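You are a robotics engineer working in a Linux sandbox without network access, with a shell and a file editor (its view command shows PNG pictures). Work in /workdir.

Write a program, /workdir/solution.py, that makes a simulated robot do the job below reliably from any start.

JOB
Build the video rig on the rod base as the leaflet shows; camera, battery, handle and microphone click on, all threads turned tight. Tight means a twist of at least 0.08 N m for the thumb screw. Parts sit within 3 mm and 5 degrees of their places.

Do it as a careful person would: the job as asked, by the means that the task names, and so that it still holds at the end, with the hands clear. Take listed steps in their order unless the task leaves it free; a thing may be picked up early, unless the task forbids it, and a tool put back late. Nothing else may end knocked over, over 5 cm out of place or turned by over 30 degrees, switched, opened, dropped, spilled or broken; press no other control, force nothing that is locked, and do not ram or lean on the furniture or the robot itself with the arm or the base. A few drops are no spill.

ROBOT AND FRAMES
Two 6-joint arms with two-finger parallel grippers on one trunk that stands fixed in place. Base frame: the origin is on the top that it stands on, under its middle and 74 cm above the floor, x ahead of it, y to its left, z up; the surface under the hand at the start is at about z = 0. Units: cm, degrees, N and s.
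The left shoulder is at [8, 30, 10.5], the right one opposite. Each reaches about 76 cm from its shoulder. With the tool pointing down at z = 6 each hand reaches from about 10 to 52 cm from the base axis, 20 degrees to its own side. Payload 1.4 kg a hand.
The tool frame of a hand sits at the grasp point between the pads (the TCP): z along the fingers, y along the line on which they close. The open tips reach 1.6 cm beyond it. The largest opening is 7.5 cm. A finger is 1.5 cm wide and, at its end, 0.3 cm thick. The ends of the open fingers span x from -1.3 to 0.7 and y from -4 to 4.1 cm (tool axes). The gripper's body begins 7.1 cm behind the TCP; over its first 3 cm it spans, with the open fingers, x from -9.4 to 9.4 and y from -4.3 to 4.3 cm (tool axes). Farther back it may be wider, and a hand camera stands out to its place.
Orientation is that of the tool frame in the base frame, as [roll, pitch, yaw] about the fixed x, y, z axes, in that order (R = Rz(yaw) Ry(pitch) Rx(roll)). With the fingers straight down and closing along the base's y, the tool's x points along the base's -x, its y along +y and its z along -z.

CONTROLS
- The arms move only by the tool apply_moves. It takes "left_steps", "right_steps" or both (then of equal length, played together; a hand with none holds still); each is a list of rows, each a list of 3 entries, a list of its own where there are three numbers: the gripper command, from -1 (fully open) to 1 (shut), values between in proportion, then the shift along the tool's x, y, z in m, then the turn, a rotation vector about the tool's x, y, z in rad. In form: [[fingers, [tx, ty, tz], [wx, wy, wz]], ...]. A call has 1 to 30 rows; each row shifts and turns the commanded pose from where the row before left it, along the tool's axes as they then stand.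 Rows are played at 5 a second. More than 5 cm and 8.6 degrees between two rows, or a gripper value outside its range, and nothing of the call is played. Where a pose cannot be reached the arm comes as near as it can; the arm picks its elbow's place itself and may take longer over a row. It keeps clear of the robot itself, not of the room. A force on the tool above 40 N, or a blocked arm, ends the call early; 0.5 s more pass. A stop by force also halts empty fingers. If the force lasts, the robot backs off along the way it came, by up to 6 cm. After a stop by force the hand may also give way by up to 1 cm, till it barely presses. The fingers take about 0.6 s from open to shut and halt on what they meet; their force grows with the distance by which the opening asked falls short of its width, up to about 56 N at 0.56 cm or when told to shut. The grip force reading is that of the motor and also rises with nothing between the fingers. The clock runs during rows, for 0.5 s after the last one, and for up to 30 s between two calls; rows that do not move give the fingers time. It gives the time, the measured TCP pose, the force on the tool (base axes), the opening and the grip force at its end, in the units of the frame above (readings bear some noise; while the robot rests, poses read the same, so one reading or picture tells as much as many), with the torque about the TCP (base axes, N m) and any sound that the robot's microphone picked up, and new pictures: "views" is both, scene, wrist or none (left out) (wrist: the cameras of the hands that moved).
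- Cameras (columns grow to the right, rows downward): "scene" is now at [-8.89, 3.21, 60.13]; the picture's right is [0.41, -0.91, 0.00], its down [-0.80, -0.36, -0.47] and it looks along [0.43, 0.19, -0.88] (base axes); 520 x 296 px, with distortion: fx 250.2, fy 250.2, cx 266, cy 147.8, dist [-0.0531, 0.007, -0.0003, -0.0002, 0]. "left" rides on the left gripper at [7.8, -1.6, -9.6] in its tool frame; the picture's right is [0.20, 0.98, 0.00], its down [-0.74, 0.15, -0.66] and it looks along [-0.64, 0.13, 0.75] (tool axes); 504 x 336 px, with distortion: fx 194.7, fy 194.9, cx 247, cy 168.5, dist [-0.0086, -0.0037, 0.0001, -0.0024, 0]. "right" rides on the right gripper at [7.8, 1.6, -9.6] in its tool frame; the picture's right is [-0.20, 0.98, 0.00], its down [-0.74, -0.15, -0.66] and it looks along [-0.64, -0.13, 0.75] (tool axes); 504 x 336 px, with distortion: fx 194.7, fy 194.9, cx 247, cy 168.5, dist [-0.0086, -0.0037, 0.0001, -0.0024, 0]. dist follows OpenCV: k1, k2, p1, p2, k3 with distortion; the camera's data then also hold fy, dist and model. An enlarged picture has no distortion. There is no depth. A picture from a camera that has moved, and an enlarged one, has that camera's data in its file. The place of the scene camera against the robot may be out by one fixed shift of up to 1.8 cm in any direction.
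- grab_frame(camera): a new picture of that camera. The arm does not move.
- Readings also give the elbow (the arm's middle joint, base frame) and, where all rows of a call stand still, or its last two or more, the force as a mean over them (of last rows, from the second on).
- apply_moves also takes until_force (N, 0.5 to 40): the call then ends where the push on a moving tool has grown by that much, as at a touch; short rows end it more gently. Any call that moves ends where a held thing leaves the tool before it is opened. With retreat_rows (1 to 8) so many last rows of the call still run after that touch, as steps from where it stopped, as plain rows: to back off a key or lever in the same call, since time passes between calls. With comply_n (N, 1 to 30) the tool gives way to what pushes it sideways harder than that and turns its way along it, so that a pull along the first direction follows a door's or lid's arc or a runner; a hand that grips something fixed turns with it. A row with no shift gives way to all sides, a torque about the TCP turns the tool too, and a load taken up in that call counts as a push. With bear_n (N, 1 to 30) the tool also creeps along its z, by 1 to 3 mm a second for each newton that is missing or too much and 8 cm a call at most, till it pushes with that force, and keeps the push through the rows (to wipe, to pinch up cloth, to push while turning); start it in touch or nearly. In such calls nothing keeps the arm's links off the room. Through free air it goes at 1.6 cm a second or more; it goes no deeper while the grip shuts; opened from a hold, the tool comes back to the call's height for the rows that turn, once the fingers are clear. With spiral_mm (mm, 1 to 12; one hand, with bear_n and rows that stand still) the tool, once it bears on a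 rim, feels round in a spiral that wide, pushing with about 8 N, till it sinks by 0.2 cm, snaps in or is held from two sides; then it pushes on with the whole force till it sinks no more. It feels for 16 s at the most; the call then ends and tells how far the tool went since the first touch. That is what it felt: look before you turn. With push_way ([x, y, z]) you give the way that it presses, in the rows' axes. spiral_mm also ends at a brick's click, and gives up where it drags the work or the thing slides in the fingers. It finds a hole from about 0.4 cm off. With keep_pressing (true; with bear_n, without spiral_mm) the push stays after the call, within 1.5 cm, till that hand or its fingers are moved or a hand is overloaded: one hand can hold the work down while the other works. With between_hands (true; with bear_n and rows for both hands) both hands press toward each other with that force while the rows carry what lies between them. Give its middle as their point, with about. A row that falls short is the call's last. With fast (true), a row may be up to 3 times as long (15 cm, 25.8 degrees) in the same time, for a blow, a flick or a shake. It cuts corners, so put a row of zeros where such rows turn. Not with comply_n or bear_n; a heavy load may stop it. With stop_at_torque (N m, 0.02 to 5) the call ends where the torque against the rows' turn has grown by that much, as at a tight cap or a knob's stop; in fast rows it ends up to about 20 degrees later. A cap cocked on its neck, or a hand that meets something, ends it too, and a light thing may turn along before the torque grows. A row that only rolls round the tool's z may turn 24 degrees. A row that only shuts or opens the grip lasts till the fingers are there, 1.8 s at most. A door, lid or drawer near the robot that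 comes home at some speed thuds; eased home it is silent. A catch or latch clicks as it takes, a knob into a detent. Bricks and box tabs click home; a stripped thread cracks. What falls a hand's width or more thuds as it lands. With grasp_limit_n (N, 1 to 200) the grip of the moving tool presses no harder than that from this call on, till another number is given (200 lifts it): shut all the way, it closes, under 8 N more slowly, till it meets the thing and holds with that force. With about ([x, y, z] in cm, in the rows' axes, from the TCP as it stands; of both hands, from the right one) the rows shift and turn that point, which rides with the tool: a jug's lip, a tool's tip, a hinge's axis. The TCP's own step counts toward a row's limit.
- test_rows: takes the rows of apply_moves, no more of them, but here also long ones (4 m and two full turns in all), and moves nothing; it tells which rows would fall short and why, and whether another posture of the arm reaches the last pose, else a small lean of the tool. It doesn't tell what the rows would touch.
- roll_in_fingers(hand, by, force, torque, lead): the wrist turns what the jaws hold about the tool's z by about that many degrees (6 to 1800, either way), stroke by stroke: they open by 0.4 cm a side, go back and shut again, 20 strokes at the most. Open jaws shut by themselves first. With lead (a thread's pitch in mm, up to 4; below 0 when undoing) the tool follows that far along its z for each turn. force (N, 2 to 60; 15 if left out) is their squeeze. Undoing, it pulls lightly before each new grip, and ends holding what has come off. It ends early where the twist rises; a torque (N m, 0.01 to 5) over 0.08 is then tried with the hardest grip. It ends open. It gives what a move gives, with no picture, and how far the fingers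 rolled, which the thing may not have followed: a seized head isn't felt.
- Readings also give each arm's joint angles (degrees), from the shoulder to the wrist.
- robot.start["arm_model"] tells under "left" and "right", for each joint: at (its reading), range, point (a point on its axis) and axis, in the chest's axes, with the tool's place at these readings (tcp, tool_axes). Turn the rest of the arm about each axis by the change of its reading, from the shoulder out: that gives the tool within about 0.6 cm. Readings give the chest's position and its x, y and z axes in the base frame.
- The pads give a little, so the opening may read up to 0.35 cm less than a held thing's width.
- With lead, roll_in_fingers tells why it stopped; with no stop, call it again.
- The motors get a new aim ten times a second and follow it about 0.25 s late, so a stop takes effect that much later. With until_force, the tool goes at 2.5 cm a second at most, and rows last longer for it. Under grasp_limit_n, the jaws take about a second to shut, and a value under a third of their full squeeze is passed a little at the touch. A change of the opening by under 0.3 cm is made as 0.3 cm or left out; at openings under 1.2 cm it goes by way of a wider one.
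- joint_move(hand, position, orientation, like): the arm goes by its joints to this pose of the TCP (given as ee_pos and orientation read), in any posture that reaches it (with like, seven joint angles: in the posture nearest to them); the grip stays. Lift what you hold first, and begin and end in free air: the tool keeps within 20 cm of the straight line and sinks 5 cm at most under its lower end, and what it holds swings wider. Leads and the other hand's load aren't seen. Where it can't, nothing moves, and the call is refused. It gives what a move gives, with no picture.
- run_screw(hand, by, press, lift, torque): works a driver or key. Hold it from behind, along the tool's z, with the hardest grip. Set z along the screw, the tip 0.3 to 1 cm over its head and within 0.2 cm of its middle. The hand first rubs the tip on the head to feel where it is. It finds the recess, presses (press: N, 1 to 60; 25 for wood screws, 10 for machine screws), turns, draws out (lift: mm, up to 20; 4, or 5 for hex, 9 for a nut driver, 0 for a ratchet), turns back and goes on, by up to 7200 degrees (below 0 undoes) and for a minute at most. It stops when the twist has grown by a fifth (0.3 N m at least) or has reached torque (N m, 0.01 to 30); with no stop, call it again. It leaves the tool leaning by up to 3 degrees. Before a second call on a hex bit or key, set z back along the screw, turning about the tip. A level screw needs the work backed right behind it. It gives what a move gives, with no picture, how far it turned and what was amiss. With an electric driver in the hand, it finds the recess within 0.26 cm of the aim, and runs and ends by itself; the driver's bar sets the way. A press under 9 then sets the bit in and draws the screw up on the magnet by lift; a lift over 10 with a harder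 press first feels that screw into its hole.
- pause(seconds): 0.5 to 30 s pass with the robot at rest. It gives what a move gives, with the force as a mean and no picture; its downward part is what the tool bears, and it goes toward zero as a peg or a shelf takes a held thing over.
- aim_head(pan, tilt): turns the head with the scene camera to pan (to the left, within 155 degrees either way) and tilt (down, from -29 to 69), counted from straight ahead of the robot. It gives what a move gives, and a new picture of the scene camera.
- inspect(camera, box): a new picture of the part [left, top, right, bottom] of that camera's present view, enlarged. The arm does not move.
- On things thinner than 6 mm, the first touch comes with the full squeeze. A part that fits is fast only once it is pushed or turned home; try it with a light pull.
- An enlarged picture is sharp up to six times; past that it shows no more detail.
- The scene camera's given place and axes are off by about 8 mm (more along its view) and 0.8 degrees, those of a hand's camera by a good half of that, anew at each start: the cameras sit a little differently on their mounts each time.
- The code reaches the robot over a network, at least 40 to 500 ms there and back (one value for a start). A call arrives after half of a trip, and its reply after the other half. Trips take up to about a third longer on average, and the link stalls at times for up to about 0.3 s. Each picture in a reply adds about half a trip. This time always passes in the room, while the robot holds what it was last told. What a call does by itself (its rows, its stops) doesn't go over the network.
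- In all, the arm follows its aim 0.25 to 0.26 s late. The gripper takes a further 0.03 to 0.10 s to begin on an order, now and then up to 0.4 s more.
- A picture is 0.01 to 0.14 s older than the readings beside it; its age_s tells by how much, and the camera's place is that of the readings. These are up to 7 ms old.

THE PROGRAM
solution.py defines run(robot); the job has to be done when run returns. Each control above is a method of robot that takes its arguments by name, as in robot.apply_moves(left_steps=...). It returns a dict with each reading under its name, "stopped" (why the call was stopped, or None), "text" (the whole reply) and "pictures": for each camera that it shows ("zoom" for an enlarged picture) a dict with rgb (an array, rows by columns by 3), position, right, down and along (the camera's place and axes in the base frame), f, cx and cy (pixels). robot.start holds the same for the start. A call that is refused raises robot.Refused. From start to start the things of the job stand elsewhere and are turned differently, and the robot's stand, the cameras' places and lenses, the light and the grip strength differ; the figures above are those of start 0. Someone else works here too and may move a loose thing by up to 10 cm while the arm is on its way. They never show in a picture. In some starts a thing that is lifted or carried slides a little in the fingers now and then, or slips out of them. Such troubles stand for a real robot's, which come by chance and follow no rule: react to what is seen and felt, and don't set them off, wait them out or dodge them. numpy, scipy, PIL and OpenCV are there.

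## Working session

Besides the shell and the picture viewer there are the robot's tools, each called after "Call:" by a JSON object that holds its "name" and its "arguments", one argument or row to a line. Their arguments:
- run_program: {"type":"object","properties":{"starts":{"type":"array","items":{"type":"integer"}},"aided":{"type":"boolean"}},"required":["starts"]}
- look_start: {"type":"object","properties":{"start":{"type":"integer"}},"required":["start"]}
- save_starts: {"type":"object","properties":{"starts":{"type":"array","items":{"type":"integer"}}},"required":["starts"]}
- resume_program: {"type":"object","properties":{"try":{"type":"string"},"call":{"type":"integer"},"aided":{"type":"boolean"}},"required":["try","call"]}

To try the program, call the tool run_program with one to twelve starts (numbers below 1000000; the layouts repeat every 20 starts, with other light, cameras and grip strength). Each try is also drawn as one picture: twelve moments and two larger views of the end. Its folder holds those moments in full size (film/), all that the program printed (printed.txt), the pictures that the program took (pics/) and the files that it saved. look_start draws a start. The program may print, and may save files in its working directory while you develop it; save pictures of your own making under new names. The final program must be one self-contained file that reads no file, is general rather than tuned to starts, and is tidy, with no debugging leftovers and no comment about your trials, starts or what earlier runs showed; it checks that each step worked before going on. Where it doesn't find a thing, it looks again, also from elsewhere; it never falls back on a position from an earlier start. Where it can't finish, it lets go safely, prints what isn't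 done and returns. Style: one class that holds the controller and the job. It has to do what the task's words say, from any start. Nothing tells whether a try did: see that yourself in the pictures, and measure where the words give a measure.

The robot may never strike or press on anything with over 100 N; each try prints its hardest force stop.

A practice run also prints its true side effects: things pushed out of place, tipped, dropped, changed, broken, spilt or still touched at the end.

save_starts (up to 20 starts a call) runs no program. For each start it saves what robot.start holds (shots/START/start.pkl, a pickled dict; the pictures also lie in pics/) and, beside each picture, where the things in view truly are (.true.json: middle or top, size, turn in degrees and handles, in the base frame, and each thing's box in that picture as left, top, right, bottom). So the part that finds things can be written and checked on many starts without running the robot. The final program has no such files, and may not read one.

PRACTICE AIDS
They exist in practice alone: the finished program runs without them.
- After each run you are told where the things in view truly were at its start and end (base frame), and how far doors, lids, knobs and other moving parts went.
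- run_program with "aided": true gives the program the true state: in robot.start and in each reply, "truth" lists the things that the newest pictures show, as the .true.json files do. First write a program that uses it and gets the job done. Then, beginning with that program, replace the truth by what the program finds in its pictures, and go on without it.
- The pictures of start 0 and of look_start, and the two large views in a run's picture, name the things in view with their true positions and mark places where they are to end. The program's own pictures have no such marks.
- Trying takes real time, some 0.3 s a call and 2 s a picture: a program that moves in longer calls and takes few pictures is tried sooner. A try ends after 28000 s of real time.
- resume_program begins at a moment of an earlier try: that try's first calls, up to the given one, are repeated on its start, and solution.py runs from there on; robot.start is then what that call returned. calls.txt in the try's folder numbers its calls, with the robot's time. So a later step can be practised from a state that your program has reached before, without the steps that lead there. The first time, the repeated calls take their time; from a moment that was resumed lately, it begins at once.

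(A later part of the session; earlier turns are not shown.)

```bash
cd /workdir; cat src/h_job.py; cat dev/hooks.py; cat dev/x5.py dev/sm.sh dev/dt.sh
```

```text
    # ------------------------------------------------------------ the job

    def prepare(self):
        """Clear the view, find everything and learn the arms' errors."""
        for hand in HANDS:
            now = self.joints(hand)
            self.glide(hand, [now, raised(now), raised(parked(hand)), parked(hand)])
        self.find_bench()
        self.search(self.tiles(), self.missing())
        self.headroom = 7.0 * bool(self.missing())
        for hand in HANDS:
            self.calibrate(hand)
        self.margin, self.headroom = 1.5, 0.0
        self.free_base()
        self.look_around()

    def look_around(self):
        """Look from above with the hands' cameras for the parts that are still missing."""
        for x, y in ((14, 2), (14, 26), (14, -22), (-3, -22), (-3, 28), (8, 44), (8, -36), (-12, 2), (2, 12), (2, -10)):
            hand = "left" if y > self.values["stand"][1, 3] else "right"
            if not self.missing() or any(map(self.held, HANDS)):
                break
            self.park(HANDS[hand == "left"])
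            self.headroom = 10.0
            try:
                seen = self.peer(hand, np.array([x, y, 1.0]), 30) is not None
            finally:
                self.headroom = 0.0
            if seen:
                view = self.take(hand)
                self.observe_bench(view)
                self.search([view], self.missing())

    def survey(self):
        """Check that the loose parts still lie where they were, and find those that do not."""
        for hand in HANDS:
            if self.held(hand) is None:
                self.park(hand)
        views, before = self.tiles(), self.missing()
        for view in views:
            self.observe_bench(view, [((0.4, 0.4, 0.01), (0.1, 0.1, 3)), ((3, 3, 0.01), (0.1, 0.1, 12))])
        for name in self.loose():
            if self.shows("scene", name) > 0.5 and not any(self.match(view, name, 0.8) for view in views):
                self.doubt(name, 0.1, 1.0)
                if not self.regard("scene", name, least=0.75):
                    self.forget(name)
        self.search(views, self.missing())
        if set(self.missing()) - set(before):
            self.look_around()

    def bring(self, name, goals):
        """Take a part to one of its goals, planning anew after each grasp."""
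        for _ in range(12):
            moves = self.plan(name, goals)
            if not moves:
                raise RuntimeError(f"no way to move the {name}")
            self.doing = name, moves[0]
            if self.parents[name] != moves[0].hand:
                self.pick(name, moves[0])
            elif moves[0].to is None:
                self.doing = name, moves[1]
                self.hand_over(name, moves[1])
            else:
                self.put(name, moves[0])
                if moves[0].to.final:
                    return
        raise RuntimeError(f"the {name} took too many grasps")

    def set_aside(self, name):
        self.bring(name, self.free_places(name, final=True))

    def fetch(self, step):
        """Bring the handiest part for a step to its place, after clearing what is in its way."""
        def spares():
            return [name for name in self.parts if PARTS.get(name) == STEPS[step][0] and name not in self.placed.values()]
        for name in filter(None, map(self.held, HANDS)):
            if name not in spares() or self.in_the_way(name, self.goal(step)):
                self.set_aside(name)
        if not spares():
            self.look_around()
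        for _ in range(6):
            names = [name for name in spares() if self.parents[name] in HANDS] or spares()
            if not names:
                raise RuntimeError(f"the {step} was not found")
            goal = self.goal(step)
            plans = {name: self.plan(name, [goal]) for name in names}
            name = min(names, key=lambda name: plans[name][0].total if plans[name] else np.inf)
            blockers = self.in_the_way(name, goal)
            if plans[name] and not blockers:
                return self.bring(name, [goal])
            near = self.neighbours(name, goal)
            blockers = blockers or [other for other in near if self.plan(name, [goal], [other])][:1] or near
            if self.parents[name] in HANDS:
                self.set_aside(name)
            movable = (other for other in blockers + near if self.plan(other, self.free_places(other, final=True)))
            other = next(movable, None)
            if other is None:
                break
            self.set_aside(other)
        raise RuntimeError(f"no way to bring the {step} to its place")

    def error(self, name):
        """How far a part is from its place, as a share of what is allowed."""
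        kind, move = self.parts[name], self.entered[name]
        pose, goal = self.pose(name), self.pose(move.to.carrier) @ move.to.offset @ move.turn
        distance = np.linalg.norm((pose - goal)[:3] @ np.r_[kind.model.middle, 1])
        if kind.axis is None:
            return max(distance / 0.3, apart(pose, goal)[1] / 5)
        return max(distance / 0.3, np.degrees(np.linalg.norm((pose - goal)[:3, kind.axis])) / 5)

    def adjust(self, name):
        """Take hold of a part that is in its opening again, till it sits where it should."""
        move, allowance = self.entered[name], 0.0
        for _ in range(4):
            if self.parents[name] not in HANDS:
                if self.error(name) < 0.7 and (PARTS[name] != "screw" or name in self.fastened):
                    return
                self.doing = name, move
                self.seize(name, move)
            self.finish(name, move, allowance)
            self.leave(name, move)
            allowance = np.clip(allowance - 0.7 * self.gap(name, move), -0.5, 0.5)
        if self.error(name) > 1:
            raise RuntimeError(f"the {name} does not sit in its place")

    def fit(self, step):
        """Do one step of the leaflet, or what is left of it."""
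        def begun():
            return next((name for name, move in self.entered.items() if move.to.step == step), None)
        if begun() is None:
            self.survey()
            self.fetch(step)
        name, tried = begun(), []
        if name in PRESS_POINTS:
            if self.parents[name] in HANDS:
                self.finish(name, self.entered[name])
                self.leave(name, self.entered[name])
            while name not in self.fastened:
                if len(tried) == 3 or self.error(name) > 2:
                    del self.entered[name]
                    raise RuntimeError(f"the {name} did not click on")
                self.click(name, tried)
        else:
            self.adjust(name)
        self.placed[step] = name

    def recover(self):
        """After a mishap, stop pushing, see what the hands still hold, and get clear."""
        name, move = self.doing
        for hand in HANDS:
            if np.abs(self.lag[hand]).max() > 0.02:
                self.relax(hand)
        if name in self.parts:
            distance, angle = apart(self.parts[name].spins[:, None] @ move.grasp, self.parts[name].grasps)
            self.mishaps[name] = self.mishaps.get(name, 0) + 1.2 * np.any((distance < 1.5) & (angle < 17), 0)
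        for hand in HANDS:
            held = self.held(hand)
            if held and (self.opening(hand) < 0.2 or self.grip[hand] < 1):
                self.attach(held, "bench")
                self.doubt(held, 0.5, 8)
                if not self.review(held, hand):
                    self.forget(held)
            elif held:
                self.set_fingers(hand, 0, grasp_limit_n=200)
                self.doubt(held, 0.3, 5)
                self.review(held, hand)
            if self.held(hand) is None and np.abs(self.joints(hand) - parked(hand)).max() > 0.2:
                self.set_fingers(hand, min(self.opening(hand) + 1.0, WIDEST))
                self.back_off(hand)
        for name, move in list(self.entered.items()):
            if name not in self.placed.values() and self.gap(name, move) > move.to.depth:
                del self.entered[name]

    def back_off(self, hand):
        try:
            self.withdraw(hand)
        except RuntimeError:
            self.relax(hand)

    def persist(self, action, *arguments):
        """Try something a few times, recovering in between; tells whether it worked."""
        for attempt in range(7):
            try:
                if attempt:
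                    self.recover()
                action(*arguments)
                return True
            except (RuntimeError, self.robot.Refused) as trouble:
                print(f"Trouble: {trouble}.")
        return False

    def look_over(self):
        """See the parts that are only slid on once more, and put right what has shifted."""
        for hand in HANDS:
            self.park(hand)
        for name in ("hood", "green filter", "orange filter"):
            self.doubt(name, 0.15, 1.0)
            self.regard("scene", name)
            self.adjust(name)

    def stand_down(self):
        """Set down what the hands hold and take them clear."""
        for name in filter(None, map(self.held, HANDS)):
            if name in self.entered:
                self.leave(name, self.entered[name])
            else:
                self.set_aside(name)
        for hand in HANDS:
            self.park(hand)

    def build(self):
        if self.persist(self.prepare) and all(self.persist(self.fit, step) for step in STEPS):
            if not self.persist(self.look_over):
                print("Not done: the hood or a filter does not sit in its place.")
        self.persist(self.stand_down)
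        left = [step for step in STEPS if step not in self.placed]
        print("Not done: " + ", ".join(left) + "." if left else "The rig is built.")


def run(robot):
    RigBuilder(robot).build()
import pickle, os, time, sys, glob
np.set_printoptions(suppress=True, linewidth=170, precision=2)
class Tap:
    def __init__(s, robot):
        s.last = robot.start; s.r, s.n, s.log, s.start, s.Refused, s.truth, s.pics = robot, 0, [], robot.start, robot.Refused, {}, 0
        s.keep(robot.start)
    def keep(s, r):
        for t in r.get('truth') or []:
            if 'centre' in t: s.truth.setdefault(t['name'], []).append(t)
    def __getattr__(s, name):
        def call(**k):
            r = getattr(s.r, name)(**k); s.n += 1; s.pics += len(r.get('pictures') or {})
            s.log.append((s.n, name, k, {a: b for a, b in r.items() if a not in ('pictures',)}))
            s.keep(r); s.last = r
            return r
        return call
def overlay(view, items, label, size=420):
    im = np.uint8(255 * (view.image.clip(0, 255) / 255) ** .7)
    im = cv2.resize(im, None, fx=2, fy=2, interpolation=cv2.INTER_CUBIC)[..., ::-1].copy()
    for px, f in items:
        for p, k in zip(px, f):
            cv2.circle(im, tuple(np.int32(((p + .5) * 2 - .5) * 8)), 10, (255, 255, 0) if k < 0 else (0, 255, 0) if k > .5 else (255, 0, 255), -1, cv2.LINE_AA, 3)
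    cv2.putText(im, label[:70], (4, 22), 0, .7, (255, 0, 0), 2, cv2.LINE_AA)
    return im
class Dev(RigBuilder):
    verbose = 1
    def __init__(s, robot, resume=None):
        tap = Tap(robot); os.makedirs('ov', exist_ok=True); os.makedirs('ck', exist_ok=True)
        s.out = open('log.txt', 'w', buffering=1); s.t0 = time.time()
        if resume:
            s.entered, s.fastened, s.headroom, s.doing = {}, set(), 0.0, (None, None)
            d = pickle.load(open(resume, 'rb')); tap.n = d.pop('n'); s.__dict__.update(d); s.robot = tap
            s.lenses = {k: dict(v, rgb=np.zeros(v['rgb'], np.uint8)) if isinstance(v['rgb'], tuple) else v for k, v in s.lenses.items()}
            s.kinds = kinds_of_parts(); s.parts = {n: s.kinds[PARTS[n]] for n in s.parts if n != 'base'}
            s.stand, s.keep_out = stand_shape(), keep_out_shape(); s.free_base()
            if 'base' not in s.slots:
                s.add('base', 'bench', np.eye(4), np.zeros((6, 6)))
                for n, m in s.entered.items():
                    if m.to.carrier == 'bench': m.to.carrier = s.parents[n] = 'base'
            s.building_room = shape([box(both(7), (-12, 27), (0, 20), "white")], 5)
        else: RigBuilder.__init__(s, tap)
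    def log(s, *a): print(f"[{s.robot.n} {s.reply['t']:.0f}s {time.time()-s.t0:.0f}r]", *a, file=s.out)
    def checkpoint(s, tag):
        d = {k: v for k, v in s.__dict__.items() if k not in ('robot', 'kinds', 'bench', 'stand', 'keep_out', 'furniture', 'building_room', 'out', 't0', 'quiet')}
        d['parts'] = list(s.parts); d['n'] = s.robot.n
        d['lenses'] = {k: dict(v, rgb=np.shape(v['rgb'])) for k, v in s.lenses.items()}; d['reply'] = dict(s.reply, pictures={})
        pickle.dump(d, open(f'ck/{s.robot.n}.pkl', 'wb'))
        if tag: s.log('CHECKPOINT', tag)
    def put(s, name, move):
        s.move, s.name = move, name; s.log('PUT', name, move.hand, move.to.step, to_twist(move.to.pose)); return RigBuilder.put(s, name, move)
    def pick(s, name, move):
        s.move, s.name = move, name; s.log('PICK', name, move.hand, 'w', move.width, 'grasp', move.grasp[:3, 3], move.grasp[:3, 2]); return RigBuilder.pick(s, name, move)
    def truth(s, word):
        return [(t['centre'], t['yaw'], t['tilt']) for t in s.robot.last.get('truth') or [] if word in t['name']]
    def finish_log(s):
        s.checkpoint('end')
        pickle.dump(s.robot.log, open('calls.pkl', 'wb')); s.log('END pics', s.robot.pics)
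    def take(s, *a, **k):
        v = RigBuilder.take(s, *a, **k); v.n = s.robot.n; v.items = []; v.label = f'{v.n} {v.camera}'
        if v.camera in HANDS:
            d = np.linalg.norm(v.given[:3, 3] - (s.tool_reading(v.camera) @ frame((7.8, -1.6 * SIDE[v.camera], -9.6)))[:3, 3])
            if d > .2: s.log(f'  STILL MOVING {d:.2f}')
        return v
    def observe(s, view, name, *a, **k):
        cam = view.camera + ' camera'; before = s.relation(name, cam)[0]; m = s.model(name)
        fit = RigBuilder.observe(s, view, name, *a, **k)
        after = s.relation(name, cam)[0]
        d = np.linalg.norm(carry(after, m.middle[None]) - carry(before, m.middle[None]))
        if not hasattr(view, 'items'): view.items = []; view.n = s.robot.n; view.label = ''
        if fit:
            pc = pieces_in_view(view, m, after, s.screen(view.camera, name)); off = np.abs(np.sum((project(view, carry(after, fit.pieces.at)) - project(view, carry(fit.pose, fit.pieces.at))) * fit.pieces.normal, 1)).mean()
            s.log(f'  see {view.camera}:{name} share {fit.share:.2f} n {fit.count} surprise {fit.surprise:.1f} moved {d:.2f}cm {apart(before, after)[1]:.1f}deg off {off:.1f}px' + (f' colour {colour_match(view, m, fit.pose, s.screen(view.camera, name)):.2f}' if name in s.parts else ''))
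            view.items.append((project(view, carry(after, fit.pieces.at)), fit.found))
        else:
            pc = pieces_in_view(view, m, after, s.screen(view.camera, name))
            s.log(f'  see {view.camera}:{name} FAILED n {len(pc.at)}'); view.items.append((pc.pixel, np.full(len(pc.at), -1)))
        view.label += f' {name}' + ('' if fit else '!')
        cv2.imwrite(f'ov/{view.n:04d}.jpg', overlay(view, view.items, view.label))
        return fit
    def identify(s, view, name, near, reach):
        ok = RigBuilder.identify(s, view, name, near, reach)
        s.log('identify', name, np.array(near), ok, to_twist(s.pose(name)) if ok else '')
        if not ok: cv2.imwrite(f'ov/{view.n:04d}.jpg', overlay(view, [], f'{view.n} no {name}'))
        return ok
    def set_fingers(s, *a, **k):
        if s.margin < 2: s.checkpoint('')
        s.quiet = True
        try: RigBuilder.set_fingers(s, *a, **k)
        finally: s.quiet = False
    quiet = False
    def push(s, hand, posture, forces):
        RigBuilder.push(s, hand, posture, forces); s.log('  push', forces[-1], s.reply[hand + '_contact_force'], s.pose(hand)[:3, 3], np.degrees(s.lag[hand]))
    def play(s, hand, rows, aim, **o):
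        if s.margin < 2 and not s.quiet: s.checkpoint('')
        try: return RigBuilder.play(s, hand, rows, aim, **o)
        finally:
            r = s.reply; extra = s.extra()
            if s.verbose > 1 or o or extra or not np.any([row[1] for row in rows]): s.log('  play', hand, len(rows), {k: np.round(v, 2).tolist() for k, v in o.items()}, 'lag', np.degrees(aim - s.motors[hand]), 'F', r[hand + '_contact_force'], 'w', r[hand + '_grip_width'], extra)
    def leave(s, name, move):
        try: RigBuilder.leave(s, name, move)
        finally: s.log('LEFT', name, to_twist(s.pose(name)), 'off', np.array(apart(s.pose(name), s.pose(move.to.carrier) @ move.to.offset @ move.turn)), s.truth(name.rstrip(' 12').split()[-1 if 'filter' not in name else 0]))
    def fit(s, step):
        s.checkpoint('STEP ' + step); RigBuilder.fit(s, step); name = s.placed[step]
        s.log('DONE', step, name, f'error {s.error(name):.2f}', s.truth(name.rstrip(' 12').split()[-1 if 'filter' not in name else 0]))
    def persist(s, action, *arguments):
        def wrapped(*a):
            try: action(*a)
            except (RuntimeError, s.robot.Refused) as e:
                import traceback; s.log('TROUBLE', e, [f.name for f in traceback.extract_tb(e.__traceback__)][1:]); s.checkpoint('trouble'); s.troubles = getattr(s, 'troubles', 0) + 1
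                if s.troubles > s.patience: raise SystemError('patience')
                raise
        return RigBuilder.persist(s, wrapped, *arguments)
    patience = 99
    def recover(s):
        try: RigBuilder.recover(s)
        except (RuntimeError, s.robot.Refused) as e: s.log('TROUBLE IN RECOVER', e); raise
    def forget(s, name): s.log('FORGET', name); RigBuilder.forget(s, name)
    def extra(s): return [l for l in s.reply['text'].split('\n') if not l.startswith(('t:', 'left_', 'right_', 'chest', 'head', 'left joints', 'right joints', 'stops so far'))]
    def advance(s, name, move, gap, *a, **k):
        g = RigBuilder.advance(s, name, move, gap, *a, **k); h = move.hand; e = s.pose(h) @ inverse(s.tool_at(name, move, g))
        s.log(f'  advance to {gap:.2f} got {g:.2f} lag', np.degrees(s.lag[h]), 'F', s.reply[h + '_contact_force'], 'side', (s.pose(h) - s.tool_at(name, move, g))[:3, 3], np.degrees(to_twist(e)[3:])); return g
    def settle(s, hand, tool, tolerance, points=np.zeros((1, 3)), *a):
        n = s.robot.n; RigBuilder.settle(s, hand, tool, tolerance, points, *a); e = carry(s.pose(hand), points) - carry(tool, points)
        s.log(f'  settle in {s.robot.n-n}', e.mean(0), f'{np.linalg.norm(e, axis=1).max():.2f}')
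    def route(s, hand, goal):
        t = time.time(); p = RigBuilder.route(s, hand, goal); s.log(f'  route {hand} {len(p)} nodes {time.time()-t:.1f}s to', np.degrees(goal).round()); return p
    def plan(s, name, *a, **k):
        t = time.time(); p = RigBuilder.plan(s, name, *a, **k)
        s.log(f'PLAN {name} {time.time()-t:.1f}s', show_plan(s, name, p)); return p
def show_plan(j, name, p):
    if not p: return 'FAIL'
    lean = lambda T: int(np.degrees(np.arccos(-T[2, 2])))
    return f'{lean(j.pose(name) @ p[0].grasp)}>' + ' '.join(m.hand[0] + ('H' if m.to is None else ('' if m.to.final else 'S' if m.to.depth else 'T') + str(lean(m.to.pose @ m.turn @ m.grasp))) for m in p) + f':{p[0].total-REGRASP*len(p):.1f}'
def run(robot):
    j=Dev(robot);j.patience=9
    try: j.build()
    finally: j.finish_log()
#!/bin/bash
# usage: sm.sh RUN_startS [from] [to] : short story of a run
awk -v n=${2:-0} -v m=${3:-99999} '{split($1,a,"[");if(a[2]+0>=n&&a[2]+0<=m)print}' /workdir/runs/$1/log.txt | grep -E "TROUBLE|FORGET|DONE|PICK|PUT|identify.*True" | sed -E "s/ +/ /g; s/ [0-9]+s [0-9]+r\]/]/; s/'(fit|wrapped|fetch|bring)', //g; s/ grasp \[.*//; s/(PUT.*) \[.*/\1/; s/thumb screw/scr/g; s/(identify [a-z 12]+) \[.*True/\1/; s/the commanded pose is now the measured one//" | cut -c1-150
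#!/bin/bash
# usage: dt.sh RUN_startS from to [width]: details
awk -v n=$2 -v m=$3 '{split($1,a,"[");if(a[2]+0>=n&&a[2]+0<=m)print}' /workdir/runs/$1/log.txt | grep -v -E "see [a-z]+:(bench|base) (share|FAILED)|route |CHECKPOINT" | sed -E 's/ +/ /g; s/ [0-9]+s [0-9]+r\]/]/; s/surprise/sur/; s/ off [0-9.]+px//; s/thumb screw/scr/g; s/\[ /[/g; s/ \]/]/g' | cut -c1-${4:-170}
```

```bash
cd /workdir; for s in 2 3 5; do echo == $s; dev/sm.sh 045_start$s | tail -48; done
```

```text
== 2
[19] identify rod 2 [14.53 35.42 1.71 0.02 0.01 0.79]
[20] identify scr 1 [20.76 -2.81 1.75 2. 0.33 -2.07]
[21] identify scr 2 [ 6.85 18.94 1.76 1.22 1.2 -1.23]
[53] PICK rod 2 left w 1.5
[63] PUT rod 2 left far rod
[99] DONE far rod rod 2 error 0.18 [([22.6, 32.5, 1.5], -17.0, 0), ([33.0, 17.5, 3.0], -90.0, 1), ([30.0, 7.0, 2.8], -90.0, 0)]
[103] PICK rod 1 left w 1.5
[114] PUT rod 1 left near rod
[139] DONE near rod rod 1 error 0.21 [([27.0, 17.5, 3.0], 90.0, 1), ([33.0, 17.5, 3.0], -89.0, 1), ([30.0, 7.0, 2.8], -90.0, 0)]
[143] PICK scr 2 left w 0.46
[158] PICK scr 2 right w 1.9
[171] PUT scr 2 right None
[254] TROUBLE the scr 2 did not go in ['put', 'put', 'enter']
[260] PUT scr 2 right None
[343] PICK scr 2 left w 1.9
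[359] PUT scr 2 left far scr
[430] DONE far scr scr 2 error 0.14 [([50.7, 4.2, 1.8], -70.0, 90), ([33.0, 14.4, 5.2], 68.0, 0)]
[434] PICK scr 1 left w 1.9
[446] PUT scr 1 left None
[462] PICK scr 1 right w 1.9
[480] PICK scr 1 left w 1.9
[492] TROUBLE the fingers did not close on the scr 1 ['hand_over', 'pick', 'pick', 'seize']
[505] PICK scr 1 left w 1.9
[518] PUT scr 1 left near scr
[599] DONE near scr scr 1 error 0.14 [([27.0, 14.4, 5.2], -55.0, 0), ([33.0, 14.4, 5.2], 68.0, 0)]
[603] PICK lens support left w 1.8
[613] PUT lens support left lens support
[639] DONE lens support lens support error 0.23 [([29.9, 18.4, 3.6], -90.0, 1)]
[643] PICK camera left w 4.8
[660] PICK camera right w 5.6
[673] PUT camera right camera
[685] TROUBLE the right arm was stopped: stopped in row 10 (right hand): the arm was blocked;  ['put', 'put', 'enter', 'line_up', 'settle', 'settle', 
[691] PUT camera right camera
[702] TROUBLE the right arm was stopped: stopped in row 10 (right hand): the arm was blocked;  ['put', 'put', 'enter', 'line_up', 'settle', 'settle', 
[708] PUT camera right camera
[719] TROUBLE the right arm was stopped: stopped in row 10 (right hand): the arm was blocked;  ['put', 'put', 'enter', 'line_up', 'settle', 'settle', 
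[725] PUT camera right camera
[736] TROUBLE the right arm was stopped: stopped in row 10 (right hand): the arm was blocked;  ['put', 'put', 'enter', 'line_up', 'settle', 'settle', 
[742] PUT camera right camera
[783] DONE camera camera error 0.24 [([30.0, 11.7, 8.1], -91.0, 0)]
[787] PICK hood left w 6.34
[797] PUT hood left hood
[798] TROUBLE the left arm was stopped: stopped in row 6 (left hand): the held thing left the tool;  ['put', 'put', 'present', 'travel', 'glide', 'dri
[801] FORGET hood
[808] identify hood [-3.98 45.03 6.06 -1.39 -0.55 0.6 ]
[808] TROUBLE no way to bring the hood to its place ['fetch']
[810] TROUBLE no way to bring the hood to its place ['fetch']
[812] TROUBLE no way to bring the hood to its place ['fetch']
== 3
[178] PICK scr 2 left w 1.9
[191] PUT scr 2 left far scr
[278] DONE far scr scr 2 error 0.18 [([46.4, 19.4, 1.8], -55.0, 90), ([33.0, -0.6, 5.2], -18.0, 0)]
[282] PICK scr 1 left w 0.46
[294] TROUBLE the fingers did not close on the scr 1 ['pick', 'pick', 'seize']
[300] PICK scr 1 left w 0.46
[316] PICK scr 1 right w 1.9
[328] PUT scr 1 right near scr
[407] DONE near scr scr 1 error 0.23 [([27.0, -0.6, 5.2], -124.0, 0), ([33.0, -0.6, 5.2], -18.0, 0)]
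[411] PICK lens support left w 1.8
[423] PUT lens support left lens support
[452] DONE lens support lens support error 0.27 [([30.0, 3.5, 3.6], 90.0, 1)]
[457] PICK camera right w 4.8
[470] PICK camera left w 5.6
[474] TROUBLE out of the left arm's reach ['hand_over', 'pick', 'pick', 'seize', 'slide', 'line']
[487] PICK camera left w 5.6
[500] PUT camera left camera
[541] DONE camera camera error 0.23 [([30.0, -3.3, 8.1], -90.0, 0)]
[545] PICK hood left w 6.34
[556] PUT hood left hood
[643] DONE hood hood error 0.34 [([30.0, 8.9, 6.8], -91.0, 1)]
[647] PICK green filter left w 0.6
[658] PUT green filter left green filter
[709] TROUBLE the green filter did not stay where it was put ['put', 'put', 'leave', 'leave']
[711] DONE green filter green filter error 0.04 [([13.8, 22.5, 0.3], -101.0, 90)]
[715] PICK orange filter left w 0.6
[727] PUT orange filter left orange filter
[813] TROUBLE the orange filter sticks ['put', 'put', 'finish', 'deepen']
[890] TROUBLE the orange filter sticks ['adjust', 'finish', 'deepen']
[967] TROUBLE the orange filter sticks ['adjust', 'finish', 'deepen']
[1044] TROUBLE the orange filter sticks ['adjust', 'finish', 'deepen']
[1096] TROUBLE out of the left arm's reach ['adjust', 'finish', 'deepen', 'advance', 'advance', 'line']
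[1102] PUT orange filter left None
[1121] PICK orange filter left w 3.2
[1124] TROUBLE the orange filter is not where it was ['pick', 'pick', 'seize']
[1130] PICK orange filter left w 3.2
[1140] PUT orange filter left orange filter
[1173] DONE orange filter orange filter error 0.52 [([30.6, 8.1, 9.3], -91.0, 1)]
[1177] PICK battery right w 5.2
[1189] PUT battery right battery
[1224] DONE battery battery error 0.15 [([30.0, -14.3, 8.0], -91.0, 0)]
[1228] PICK handle right w 2.0
[1243] PICK handle left w 2.38
[1258] PUT handle left handle
[1298] DONE handle handle error 0.94 [([30.1, -7.4, 14.4], -91.0, 0)]
[1302] PICK microphone right w 1.96
[1314] PUT microphone right microphone
[1395] TROUBLE the microphone did not click on ['fit']
== 5
[370] PICK scr 1 right w 0.46
[382] TROUBLE the fingers did not close on the scr 1 ['pick', 'pick', 'seize']
[388] PICK scr 1 right w 0.46
[402] PICK scr 1 left w 1.9
[414] PUT scr 1 left far scr
[487] DONE far scr scr 1 error 0.24 [([48.0, 20.9, 1.8], -170.0, 90), ([33.0, 19.3, 5.2], 75.0, 0)]
[491] PICK scr 2 left w 1.9
[503] PUT scr 2 left None
[519] PICK scr 2 right w 0.46
[537] PICK scr 2 left w 1.9
[550] PUT scr 2 left near scr
[633] DONE near scr scr 2 error 0.21 [([27.0, 19.3, 5.2], 163.0, 0), ([33.0, 19.3, 5.2], 75.0, 0)]
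[637] PICK lens support left w 1.8
[649] PUT lens support left lens support
[674] DONE lens support lens support error 0.31 [([30.0, 23.3, 3.6], 90.0, 1)]
[678] PICK camera right w 4.8
[682] TROUBLE the camera is not where it was ['pick', 'pick', 'seize']
[689] FORGET camera
[710] identify camera [-22.91 -13.76 2.83 2.01 -0.36 2.03]
[710] PICK camera left w 4.8
[729] PICK camera right w 5.6
[744] PUT camera right camera
[787] DONE camera camera error 0.24 [([30.0, 16.6, 8.1], -90.0, 0)]
[791] PICK hood left w 6.34
[800] PUT hood left hood
[825] DONE hood hood error 0.25 [([30.0, 28.8, 6.8], -90.0, 1)]
[829] PICK green filter left w 0.6
[840] PUT green filter left green filter
[884] DONE green filter green filter error 0.70 [([30.0, 26.6, 9.3], -90.0, 1)]
[888] PICK orange filter left w 0.6
[898] PUT orange filter left orange filter
[925] DONE orange filter orange filter error 0.41 [([30.2, 28.3, 9.3], -91.0, 1)]
[929] PICK battery right w 5.2
[941] PUT battery right battery
[979] DONE battery battery error 0.22 [([30.0, 5.8, 8.0], -89.0, 0)]
[983] PICK handle right w 2.38
[995] PUT handle right handle
[1034] DONE handle handle error 0.50 [([30.0, 12.7, 14.4], -91.0, 0)]
[1038] PICK microphone left w 1.96
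[1050] PUT microphone left microphone
[1091] TROUBLE the right arm was stopped: stopped in row 6 (right hand): the arm was blocked (hand on something outside);  ['click', 'push', 'push', '
[1104] TROUBLE the right arm was stopped: stopped in row 6 (right hand): the arm was blocked (hand on something outside);  ['click', 'push', 'push', '
[1106] TROUBLE the microphone did not click on ['fit']
[1112] PICK microphone right w 1.96
[1125] PUT microphone right microphone
[1160] TROUBLE the right arm was stopped: stopped in row 6 (right hand): the arm was blocked (hand on something outside);  ['click', 'push', 'push', '
[1173] TROUBLE the right arm was stopped: stopped in row 6 (right hand): the arm was blocked (hand on something outside);  ['click', 'push', 'push', '
[1175] TROUBLE the microphone did not click on ['fit']
```

```bash
cd /workdir; dev/dt.sh 045_start5 1038 1110 200 | grep -v "see " | head -70; ls runs/045_start5
```

```text
[1038] PLAN microphone 1.6s 7>l76:2.9
[1038] PLAN microphone 1.6s 7>l76:2.9
[1038] PICK microphone left w 1.96 grasp [1.16 -2.1 2.78] [-0.97 -0. -0.26]
[1039] play left 1 {} lag [0.07 0.29 -0.35 -0.17 -0.31 0.09] F [-0.7, 1.0, 1.1] w 3.1 []
[1048] settle in 3 [0.19 -0.15 0.36] 0.43
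[1049] play left 1 {'grasp_limit_n': 200} lag [-0.02 0.02 0.21 0.22 -0.32 0.52] F [-0.6, 1.2, 7.4] w 1.81 []
[1050] PLAN microphone 2.3s 4>l76:0.6
[1050] PUT microphone left microphone [0.03 0.7 17.36 -0.03 -0. 3.13]
[1058] settle in 2 [-0.08 0.07 0.1] 0.16
[1064] settle in 3 [0.04 0.01 0.04] 0.06
[1065] advance to -0.05 got 0.19 lag [-0.08 -0.01 0.37 -0.18 0.25 0.17] F [0.1, 0.3, 0.8] side [0.06 0.03 -0.01] [-0.31 -0.28 0.31]
[1066] advance to -0.30 got 0.20 lag [0.04 0.35 0.36 0.05 0.71 -0.03] F [0.2, -0.9, 0.9] side [0.01 0.02 -0.03] [-0.53 -0.82 0.18]
[1068] play left 1 {'grasp_limit_n': 3} lag [0.01 0.07 -0. 0.03 0.1 -0.14] F [-0.6, -0.5, 0.4] w 1.84 []
[1069] play left 1 {} lag [0.03 0.31 -0.32 0.48 0.32 -0.29] F [-0.2, 0.7, 0.2] w 2.83 []
[1073] LEFT microphone [0.3 0.65 17.52 -0.11 -0. 3.12] off [0.26 3.69] [([30.0, 13.3, 19.2], 89.0, 0)]
[1080] play right 1 {'grasp_limit_n': 200} lag [0.29 0.24 -0.23 0.19 -0.13 0.04] F [-0.1, -0.4, 0.0] w 0.97 []
[1086] settle in 3 [-0.09 -0. 0.02] 0.09
[1088] push 9.0 [0.2, 1.6, 9.8] [-0.03 0.52 22.07] [-0.03 3.3 2.33 6.89 2.06 0.22]
[1089] push 14.0 [0.1, 1.0, 14.4] [-0.09 0.44 21.83] [-0.07 4.98 3.79 10.46 3.21 0.18]
[1090] push 19.0 [-0.7, -2.0, 17.8] [-0.05 0.28 21.41] [-0.04 6.34 5.5 13.64 4.33 0.29]
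[1091] play right 6 {} lag [0.04 8.92 6.42 20.59 6.76 0.] F [-0.3, 0.7, 1.0] w 0.97 ['stopped in row 6 (right hand): the arm was blocked (hand on something outside); the commanded pose is now the meas
[1091] TROUBLE the right arm was stopped: stopped in row 6 (right hand): the arm was blocked (hand on something outside); the commanded pose is now the measured one ['fit', 'fit', 'click', 'push', 'pu
[1092] play right 1 {} lag [-0.07 -0.04 0.06 -1.47 -0.68 0.02] F [-1.2, -0.3, 0.6] w 1.97 []
[1095] play right 1 {'grasp_limit_n': 200} lag [0.09 0.09 0.28 0.24 0.13 0.03] F [-1.3, -2.0, 0.1] w 0.97 []
[1101] settle in 3 [-0.08 0.01 -0.07] 0.11
[1103] push 9.0 [0.2, -1.4, 9.9] [-0.09 -2.12 21.56] [-0.04 2.97 3.13 9.47 1.59 -0.07]
[1104] play right 6 {} lag [0.31 5.1 4.32 17.88 3.41 -1.19] F [-0.2, -1.3, 0.8] w 0.97 ['stopped in row 6 (right hand): the arm was blocked (hand on something outside); the commanded pose is now the m
[1104] TROUBLE the right arm was stopped: stopped in row 6 (right hand): the arm was blocked (hand on something outside); the commanded pose is now the measured one ['fit', 'fit', 'click', 'push', 'pu
[1105] play right 1 {} lag [-0.1 0.05 0.08 -2.35 -0.53 0.49] F [0.2, -0.4, 0.8] w 1.97 []
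[1106] TROUBLE the microphone did not click on ['fit', 'fit']
[1107] play right 1 {} lag [-0.12 -0.29 0.3 0. 0.24 0.1] F [-0.2, 0.7, 0.2] w 2.97 []
calls.pkl
calls.txt
ck
film
film.png
log.txt
ov
pics
printed.txt
solution.py
```

```bash
cd /workdir; dev/dt.sh 045_start3 1302 1400 200 | grep -v "see .*:\(camera\|handle\) share" | head -120
```

```text
[1302] PLAN microphone 1.5s 21>r91:2.3
[1302] PLAN microphone 2.0s 21>r91:2.3
[1302] PICK microphone right w 1.96 grasp [0.87 -2.87 2.47] [-0.97 -0.26 -0.]
[1303] play right 1 {} lag [-0.2 0.25 -0.24 -0.22 0.22 -0.08] F [1.2, 0.4, -1.2] w 3.12 []
[1306] see right:microphone share 0.94 n 262 sur 6.7 moved 0.26cm 0.9deg colour 0.81
[1308] see right:microphone share 0.90 n 255 sur 0.2 moved 0.04cm 0.2deg colour 0.78
[1312] settle in 3 [-0.04 0.02 0.11] 0.12
[1313] play right 1 {'grasp_limit_n': 200} lag [0. 0. 0. 0. 0. 0.05] F [-0.1, 0.4, 0.5] w 1.88 []
[1314] PLAN microphone 1.3s 21>r91:0.7
[1314] PUT microphone right microphone [0.26 0.59 17.29 -0.05 0.01 3.12]
[1317] see right:microphone share 0.93 n 222 sur 0.0 moved 0.03cm 0.5deg colour 0.74
[1318] see scene:microphone share 0.94 n 149 sur 2.6 moved 0.09cm 0.4deg colour 0.87
[1319] settle in 1 [0.06 0.16 -0.02] 0.17
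[1321] see right:microphone share 0.93 n 225 sur 0.2 moved 0.01cm 0.1deg colour 0.75
[1322] see scene:microphone share 0.99 n 144 sur 0.6 moved 0.02cm 0.2deg colour 0.86
[1324] settle in 2 [-0.01 0.02 0.08] 0.09
[1325] advance to -0.05 got 0.29 lag [0.02 0.48 0.03 0.49 0.01 0.28] F [-0.5, 0.3, 0.8] side [-0. -0.07 0.02] [0.7 -0.24 -0.02]
[1326] advance to -0.30 got 0.31 lag [0. 0.6 0.25 0.81 -0.11 0.81] F [0.1, -0.2, 0.5] side [-0.01 -0.05 0.02] [0.83 -0.54 -0.1]
[1328] play right 1 {'grasp_limit_n': 3} lag [-0.19 0.01 0.09 -0.1 -0.28 -0.05] F [0.8, 2.6, -0.8] w 1.96 []
[1329] play right 1 {} lag [0.02 0.14 0.13 -0.27 0.12 -0.] F [-0.5, 0.4, -1.3] w 2.96 []
[1332] see right:microphone share 0.96 n 233 sur 1.2 moved 0.17cm 0.4deg colour 0.76
[1333] see scene:microphone share 0.98 n 176 sur 0.5 moved 0.03cm 0.3deg colour 0.88
[1333] LEFT microphone [0.24 0.57 17.55 -0.02 0. 3.12] off [0.19 0.48] [([30.1, -6.8, 19.2], 89.0, 0)]
[1336] play right 1 {'grasp_limit_n': 200} lag [-0.2 0.15 -0.24 0.13 0.24 0.15] F [0.1, 0.2, -0.7] w 0.88 []
[1338] see right:microphone share 0.93 n 118 sur 0.9 moved 0.06cm 0.1deg colour 0.83
[1339] see scene:microphone share 0.96 n 207 sur 0.4 moved 0.02cm 0.2deg colour 0.90
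[1341] settle in 2 [0.07 -0.04 -0.01] 0.09
[1343] push 9.0 [0.3, 0.2, 9.9] [0.22 0.32 22.24] [-0.03 2.05 2.29 4.45 3.85 0.08]
[1344] push 14.0 [-0.1, 0.8, 14.0] [0.16 0.15 22.1] [0.05 3.18 3.49 6.66 6.17 0.18]
[1345] push 19.0 [-0.5, 0.7, 17.0] [0.11 0.24 21.65] [-0.12 3.86 4.53 9.28 8.27 0.13]
[1346] push 24.0 [-1.0, 0.0, 21.7] [0.03 0.18 21.33] [-0.14 4.75 5.6 11.64 10.54 0.19]
[1347] push 29.0 [0.6, 1.0, 26.1] [0.02 0.13 21.23] [-0.15 6.07 6.56 14.5 12.76 0.06]
[1348] push 34.0 [0.5, 3.5, 32.4] [0.04 0.03 21.16] [-0.09 7.21 7.82 16.97 15.08 0.22]
[1349] push 0.0 [-2.9, 1.0, -1.4] [0.27 0.37 22.46] [0.13 -0.03 0.13 -0.16 0.26 0.1]
[1352] see right:microphone share 0.96 n 117 sur 0.5 moved 0.11cm 0.1deg colour 0.77
[1353] see scene:microphone share 0.96 n 204 sur 0.6 moved 0.03cm 0.7deg colour 0.90
[1358] play left 1 {'grasp_limit_n': 200} lag [-0.38 -0.19 -0.4 0.45 -0.11 0.08] F [0.8, 0.2, 0.3] w 0.96 []
[1360] see left:microphone share 1.00 n 162 sur 1.1 moved 0.04cm 0.5deg colour 0.82
[1361] see scene:microphone share 0.96 n 206 sur 0.4 moved 0.01cm 0.1deg colour 0.91
[1364] settle in 3 [0. -0.03 0.09] 0.10
[1366] push 9.0 [0.7, -0.1, 10.2] [0.17 1.76 22.1] [0.02 2.83 2.27 5.69 -2.42 -0.07]
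[1367] push 14.0 [-0.3, 1.2, 12.8] [-0.04 1.82 21.87] [0.12 4.31 3.5 8.56 -3.84 -0.09]
[1368] push 19.0 [-1.7, 1.1, 17.2] [0.01 1.94 21.67] [0.05 5.69 4.92 11.47 -5.3 -0.14]
[1369] push 24.0 [-0.3, -0.5, 21.9] [-0.02 1.89 21.06] [0.09 6.58 6.16 14.53 -6.78 -0.16]
[1370] push 29.0 [0.5, -0.2, 28.1] [-0.06 1.93 20.93] [0.1 8.14 7.37 17.73 -8.25 -0.16]
[1371] push 34.0 [-1.6, 0.1, 29.8] [-0.12 1.93 20.8] [0.15 9.65 8.67 20.94 -9.66 -0.22]
[1372] push 0.0 [1.5, -1.9, 2.0] [0.29 1.65 22.43] [-0.08 -0.26 0.61 -0.39 -0.19 0.07]
[1375] see left:microphone share 1.01 n 160 sur 0.3 moved 0.05cm 0.5deg colour 0.83
[1376] see scene:microphone share 0.96 n 207 sur 0.8 moved 0.05cm 0.1deg colour 0.90
[1378] play left 1 {'grasp_limit_n': 200} lag [-0.27 0.26 -0.25 0.22 -0.13 -0.17] F [-0.3, 1.0, -1.2] w 0.96 []
[1380] see left:microphone share 1.00 n 162 sur 0.2 moved 0.02cm 0.0deg colour 0.84
[1381] see scene:microphone share 0.95 n 208 sur 0.3 moved 0.02cm 0.1deg colour 0.91
[1383] settle in 2 [-0.05 -0.01 0.06] 0.08
[1385] push 9.0 [0.3, -0.3, 9.0] [0.19 1.79 22.1] [-0.07 2.69 2.39 5.68 -2.42 -0.07]
[1386] push 14.0 [-0.1, -0.1, 13.8] [0.06 1.93 21.91] [-0.04 4.5 3.23 8.95 -3.74 -0.02]
[1387] push 19.0 [-1.2, -0.5, 17.6] [-0.06 1.94 21.69] [0.03 5.92 4.53 12.01 -5.13 -0.04]
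[1388] push 24.0 [0.4, -1.2, 22.4] [0.07 2.01 21.07] [-0.06 6.81 5.76 15.05 -6.59 -0.14]
[1389] push 29.0 [0.9, -1.3, 27.0] [-0.04 1.99 20.95] [0.01 8.31 7.11 18.2 -8.05 -0.24]
[1390] push 34.0 [-1.0, -1.0, 32.5] [-0.2 1.94 20.81] [0.14 9.81 8.42 21.41 -9.36 -0.23]
[1391] push 0.0 [0.0, -0.2, 2.7] [0.14 1.65 22.43] [-0.05 0.07 0.04 0.05 -0.14 0.01]
[1394] see left:microphone share 1.01 n 162 sur 0.3 moved 0.08cm 0.4deg colour 0.82
[1395] see scene:microphone share 0.96 n 208 sur 1.0 moved 0.06cm 0.1deg colour 0.91
[1395] TROUBLE the microphone did not click on ['fit', 'fit']
[1395] END pics 531
```

```bash
cd /workdir; dev/dt.sh 045_start3 645 716 170 | grep -v "see .*:\(camera\|hood\) share" | head -90
```

```text
[647] PLAN green filter 0.3s 28>l29:1.0
[647] PLAN green filter 0.3s 28>l29:1.0
[647] PICK green filter left w 0.6 grasp [-0.3 0. 9.02] [0.5 -0. -0.87]
[648] play left 1 {} lag [0.2 0.13 -0.1 -0.29 0.1 0.04] F [1.0, -1.1, -0.2] w 1.4 []
[651] see left:green filter share 0.95 n 231 sur 1.3 moved 0.06cm 0.9deg colour 0.90
[653] see left:green filter share 0.96 n 232 sur 0.6 moved 0.07cm 0.5deg colour 0.88
[656] settle in 2 [0.02 -0.09 0.04] 0.10
[657] play left 1 {'grasp_limit_n': 200} lag [0.06 -0.05 0.1 -0.2 0.06 0.04] F [-0.9, 1.0, 0.1] w 0.52 []
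[658] PLAN green filter 0.8s 27>l29:0.5
[658] PUT green filter left green filter [0.01 14.59 4.51 -0.01 0.01 -0.]
[661] see left:green filter share 0.96 n 312 sur 0.2 moved 0.07cm 1.2deg colour 0.88
[662] see scene:green filter share 0.95 n 127 sur 1.5 moved 0.05cm 0.3deg colour 0.67
[663] settle in 1 [0.02 0.05 0.04] 0.07
[665] see left:green filter share 0.95 n 313 sur 0.6 moved 0.01cm 0.1deg colour 0.88
[666] see scene:green filter share 0.96 n 164 sur 0.8 moved 0.52cm 11.4deg colour 0.69
[670] settle in 4 [0.18 0.07 0.11] 0.23
[671] advance to 6.35 got 7.46 lag [0.05 1.22 0.83 -0.24 0.1 -0.45] F [-0.9, 1.5, 6.5] side [-0.07 0.08 -0.03] [-1.1 -1.23 -0.42]
[674] see left:green filter share 0.92 n 119 sur 13.4 moved 3.88cm 4.7deg colour 0.81
[675] see scene:green filter share 0.91 n 113 sur 7.5 moved 0.62cm 15.1deg colour 0.76
[678] settle in 2 [-0.03 0.02 0.02] 0.04
[679] advance to 6.35 got 6.44 lag [0.05 0.17 -0.07 0.21 0.12 0.07] F [1.3, -0.8, 0.2] side [0.01 -0.03 -0.02] [-0.15 -0.27 0.02]
[680] play left 1 {'grasp_limit_n': 6} lag [-0.11 0.18 -0.07 0.14 -0.13 0.04] F [-0.7, -0.2, -0.9] w 0.56 []
[681] advance to 5.14 got 5.22 lag [-0.06 0.16 -0.06 0.15 -0.05 0.13] F [0.2, 0.7, -0.7] side [0.03 0.02 -0.01] [-0.24 -0.11 0.2]
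[682] advance to 3.92 got 4.15 lag [0. 0.11 0.32 -0.11 -0.06 0.28] F [-0.3, 0.2, -1.6] side [-0. -0.05 -0.02] [-0.35 -0.12 0.21]
[683] advance to 2.85 got 4.17 lag [-0.11 1.16 1.11 -0.08 -0.29 0.29] F [-0.2, 0.8, 4.8] side [0.07 -0.07 -0.13] [-1.76 -1.37 0.32]
[686] see left:green filter share 0.91 n 99 sur 16.2 moved 1.22cm 16.6deg colour 0.81
[687] see scene:green filter share 0.81 n 233 sur 24.3 moved 1.94cm 10.3deg colour 0.57
[688] advance to 1.60 got 1.93 lag [-0.04 0.05 0.21 0.52 0.11 0.06] F [0.0, 0.7, -0.9] side [0.2 -0.16 -0.06] [-0.59 -0.5 0.22]
[689] advance to 0.63 got 2.02 lag [0.12 0.93 0.89 0.85 0.34 -0.01] F [-0.7, 1.0, 3.7] side [0.21 -0.33 -0.23] [-1.99 -1.77 -0.06]
[692] see left:green filter share 0.86 n 155 sur 7.6 moved 0.73cm 6.8deg colour 0.60
[693] see scene:green filter share 0.94 n 170 sur 22.8 moved 0.07cm 14.5deg colour 0.64
[694] advance to 1.92 got 1.81 lag [-0.04 -0.03 -0.3 0.32 -0.06 0.12] F [-0.2, -0.8, -0.5] side [0.05 -0.02 -0.] [-0.13 0.08 0.11]
[695] advance to 0.51 got 1.16 lag [-0.09 0.34 0.39 0.52 -0.15 0.21] F [0.8, -0.9, 3.2] side [0.17 -0.15 -0.12] [-1.11 -0.69 0.23]
[698] see left:green filter share 0.87 n 149 sur 14.4 moved 0.40cm 13.6deg colour 0.57
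[699] see scene:green filter share 0.82 n 188 sur 25.0 moved 0.68cm 14.7deg colour 0.51
[700] advance to 0.70 got 0.53 lag [0.01 0.25 -0.51 0.24 0.02 0.07] F [0.0, 0.0, -0.8] side [-0.06 0.06 0.] [-0.02 0.04 0.04]
[701] advance to 0.00 got -0.02 lag [0.28 0.08 -0.12 0.08 0.31 0.35] F [-0.4, 0.4, -0.1] side [-0.09 -0.08 -0.01] [-0.04 -0.05 0.06]
[702] advance to -0.30 got -0.03 lag [0.23 0.49 -0.13 0.29 0.05 0.24] F [-0.7, 0.3, -0.6] side [-0.13 -0.11 -0.07] [-0.55 -0.4 -0.15]
[704] play left 1 {'grasp_limit_n': 3} lag [0.11 0.19 -0.15 0.2 0.05 0.17] F [0.0, -1.3, 1.3] w 0.6 []
[705] play left 1 {} lag [0. 0.14 -0.15 0.2 -0.07 0.19] F [0.3, 0.6, 0.3] w 1.2 []
[708] see left:green filter FAILED n 102
[709] see scene:green filter FAILED n 102
[709] LEFT green filter [0.03 14.52 4.66 -0.01 0.01 -0.] off [0.01 0.] [([13.8, 22.5, 0.3], -101.0, 90)]
[709] TROUBLE the green filter did not stay where it was put ['fit', 'fit', 'fetch', 'bring', 'put', 'put', 'leave', 'leave']
[710] play left 1 {} lag [-0.62 -0.12 -0.25 0.22 -0.66 -0.25] F [0.5, -0.2, 0.1] w 2.2 []
[711] DONE green filter green filter error 0.04 [([13.8, 22.5, 0.3], -101.0, 90)]
[715] PLAN orange filter 0.4s 29>l29:1.2
[715] PLAN orange filter 0.4s 29>l29:1.2
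[715] PICK orange filter left w 0.6 grasp [-0.3 0. 9.02] [0.5 -0. -0.87]
[716] play left 1 {} lag [0.22 0.35 -0.37 -0.1 0.25 0.19] F [-0.7, 2.2, 1.0] w 1.2 []
```

```bash
cd /workdir; cat dev/t24.py; cat dev/ov.py; cat runs/045_start3/printed.txt | tail -30
```

```text
import pickle,sys,glob
log=pickle.load(open(glob.glob(f'/workdir/runs/{sys.argv[1]}*')[0]+'/calls.pkl','rb'));a,b=int(sys.argv[2]),int(sys.argv[3]);word=sys.argv[4]
for n,name,k,r in log:
    if a<=n<=b:
        t=[(t['name'][:8],t['centre'],t['yaw'],t['tilt']) for t in r.get('truth') or [] if any(w in t['name'] for w in word.split(','))]
        h=sys.argv[5] if len(sys.argv)>5 else 'left'
        print(n,name[:8],r.get('t'),r.get(h+'_ee_pos'),r.get(h+'_orientation'),r.get(h+'_grip_width'),t)
import sys,glob,cv2,numpy as np
run=glob.glob(f'/workdir/runs/{sys.argv[1]}*')[0];a=sys.argv[2:]
fs=sorted(glob.glob(run+'/ov/*.jpg'));num=lambda f:int(f[-8:-4])
sel=[]
for x in a:
    if '-' in x: lo,hi=map(int,x.split('-'));sel+=[f for f in fs if lo<=num(f)<=hi]
    else: sel+=[f for f in fs if num(f)==int(x)]
n=len(sel);cols=1 if n==1 else 2 if n<=4 else 3 if n<=9 else 4;w=min(1040,1500//cols);h=w*2//3
M=np.zeros((h*((n+cols-1)//cols),w*cols,3),np.uint8)
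for k,f in enumerate(sel):
    i=cv2.imread(f);s=min(w/i.shape[1],h/i.shape[0]);i=cv2.resize(i,None,fx=s,fy=s,interpolation=cv2.INTER_AREA)[:h,:w];M[k//cols*h:k//cols*h+i.shape[0],k%cols*w:k%cols*w+i.shape[1]]=i
cv2.imwrite('/tmp/ov.png',M);print(n,'pictures')
  File "solution.py", line 2075, in fit
    raise RuntimeError(f"the {name} did not click on")
RuntimeError: the microphone did not click on

During handling of the above exception, another exception occurred:

Traceback (most recent call last):
  File "solution.py", line 2294, in run
    try: j.build()
         ~~~~~~~^^
  File "solution.py", line 2146, in build
    if self.persist(self.prepare) and all(self.persist(self.fit, step) for step in STEPS):
                                      ~~~^^^^^^^^^^^^^^^^^^^^^^^^^^^^^^^^^^^^^^^^^^^^^^^^
  File "solution.py", line 2146, in <genexpr>
    if self.persist(self.prepare) and all(self.persist(self.fit, step) for step in STEPS):
                                          ~~~~~~~~~~~~^^^^^^^^^^^^^^^^
  File "solution.py", line 2269, in persist
    return RigBuilder.persist(s, wrapped, *arguments)
           ~~~~~~~~~~~~~~~~~~^^^^^^^^^^^^^^^^^^^^^^^^
  File "solution.py", line 2120, in persist
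    action(*arguments)
    ~~~~~~^^^^^^^^^^^^
  File "solution.py", line 2267, in wrapped
    if s.troubles > s.patience: raise SystemError('patience')
                                ^^^^^^^^^^^^^^^^^^^^^^^^^^^^^
SystemError: patience
```

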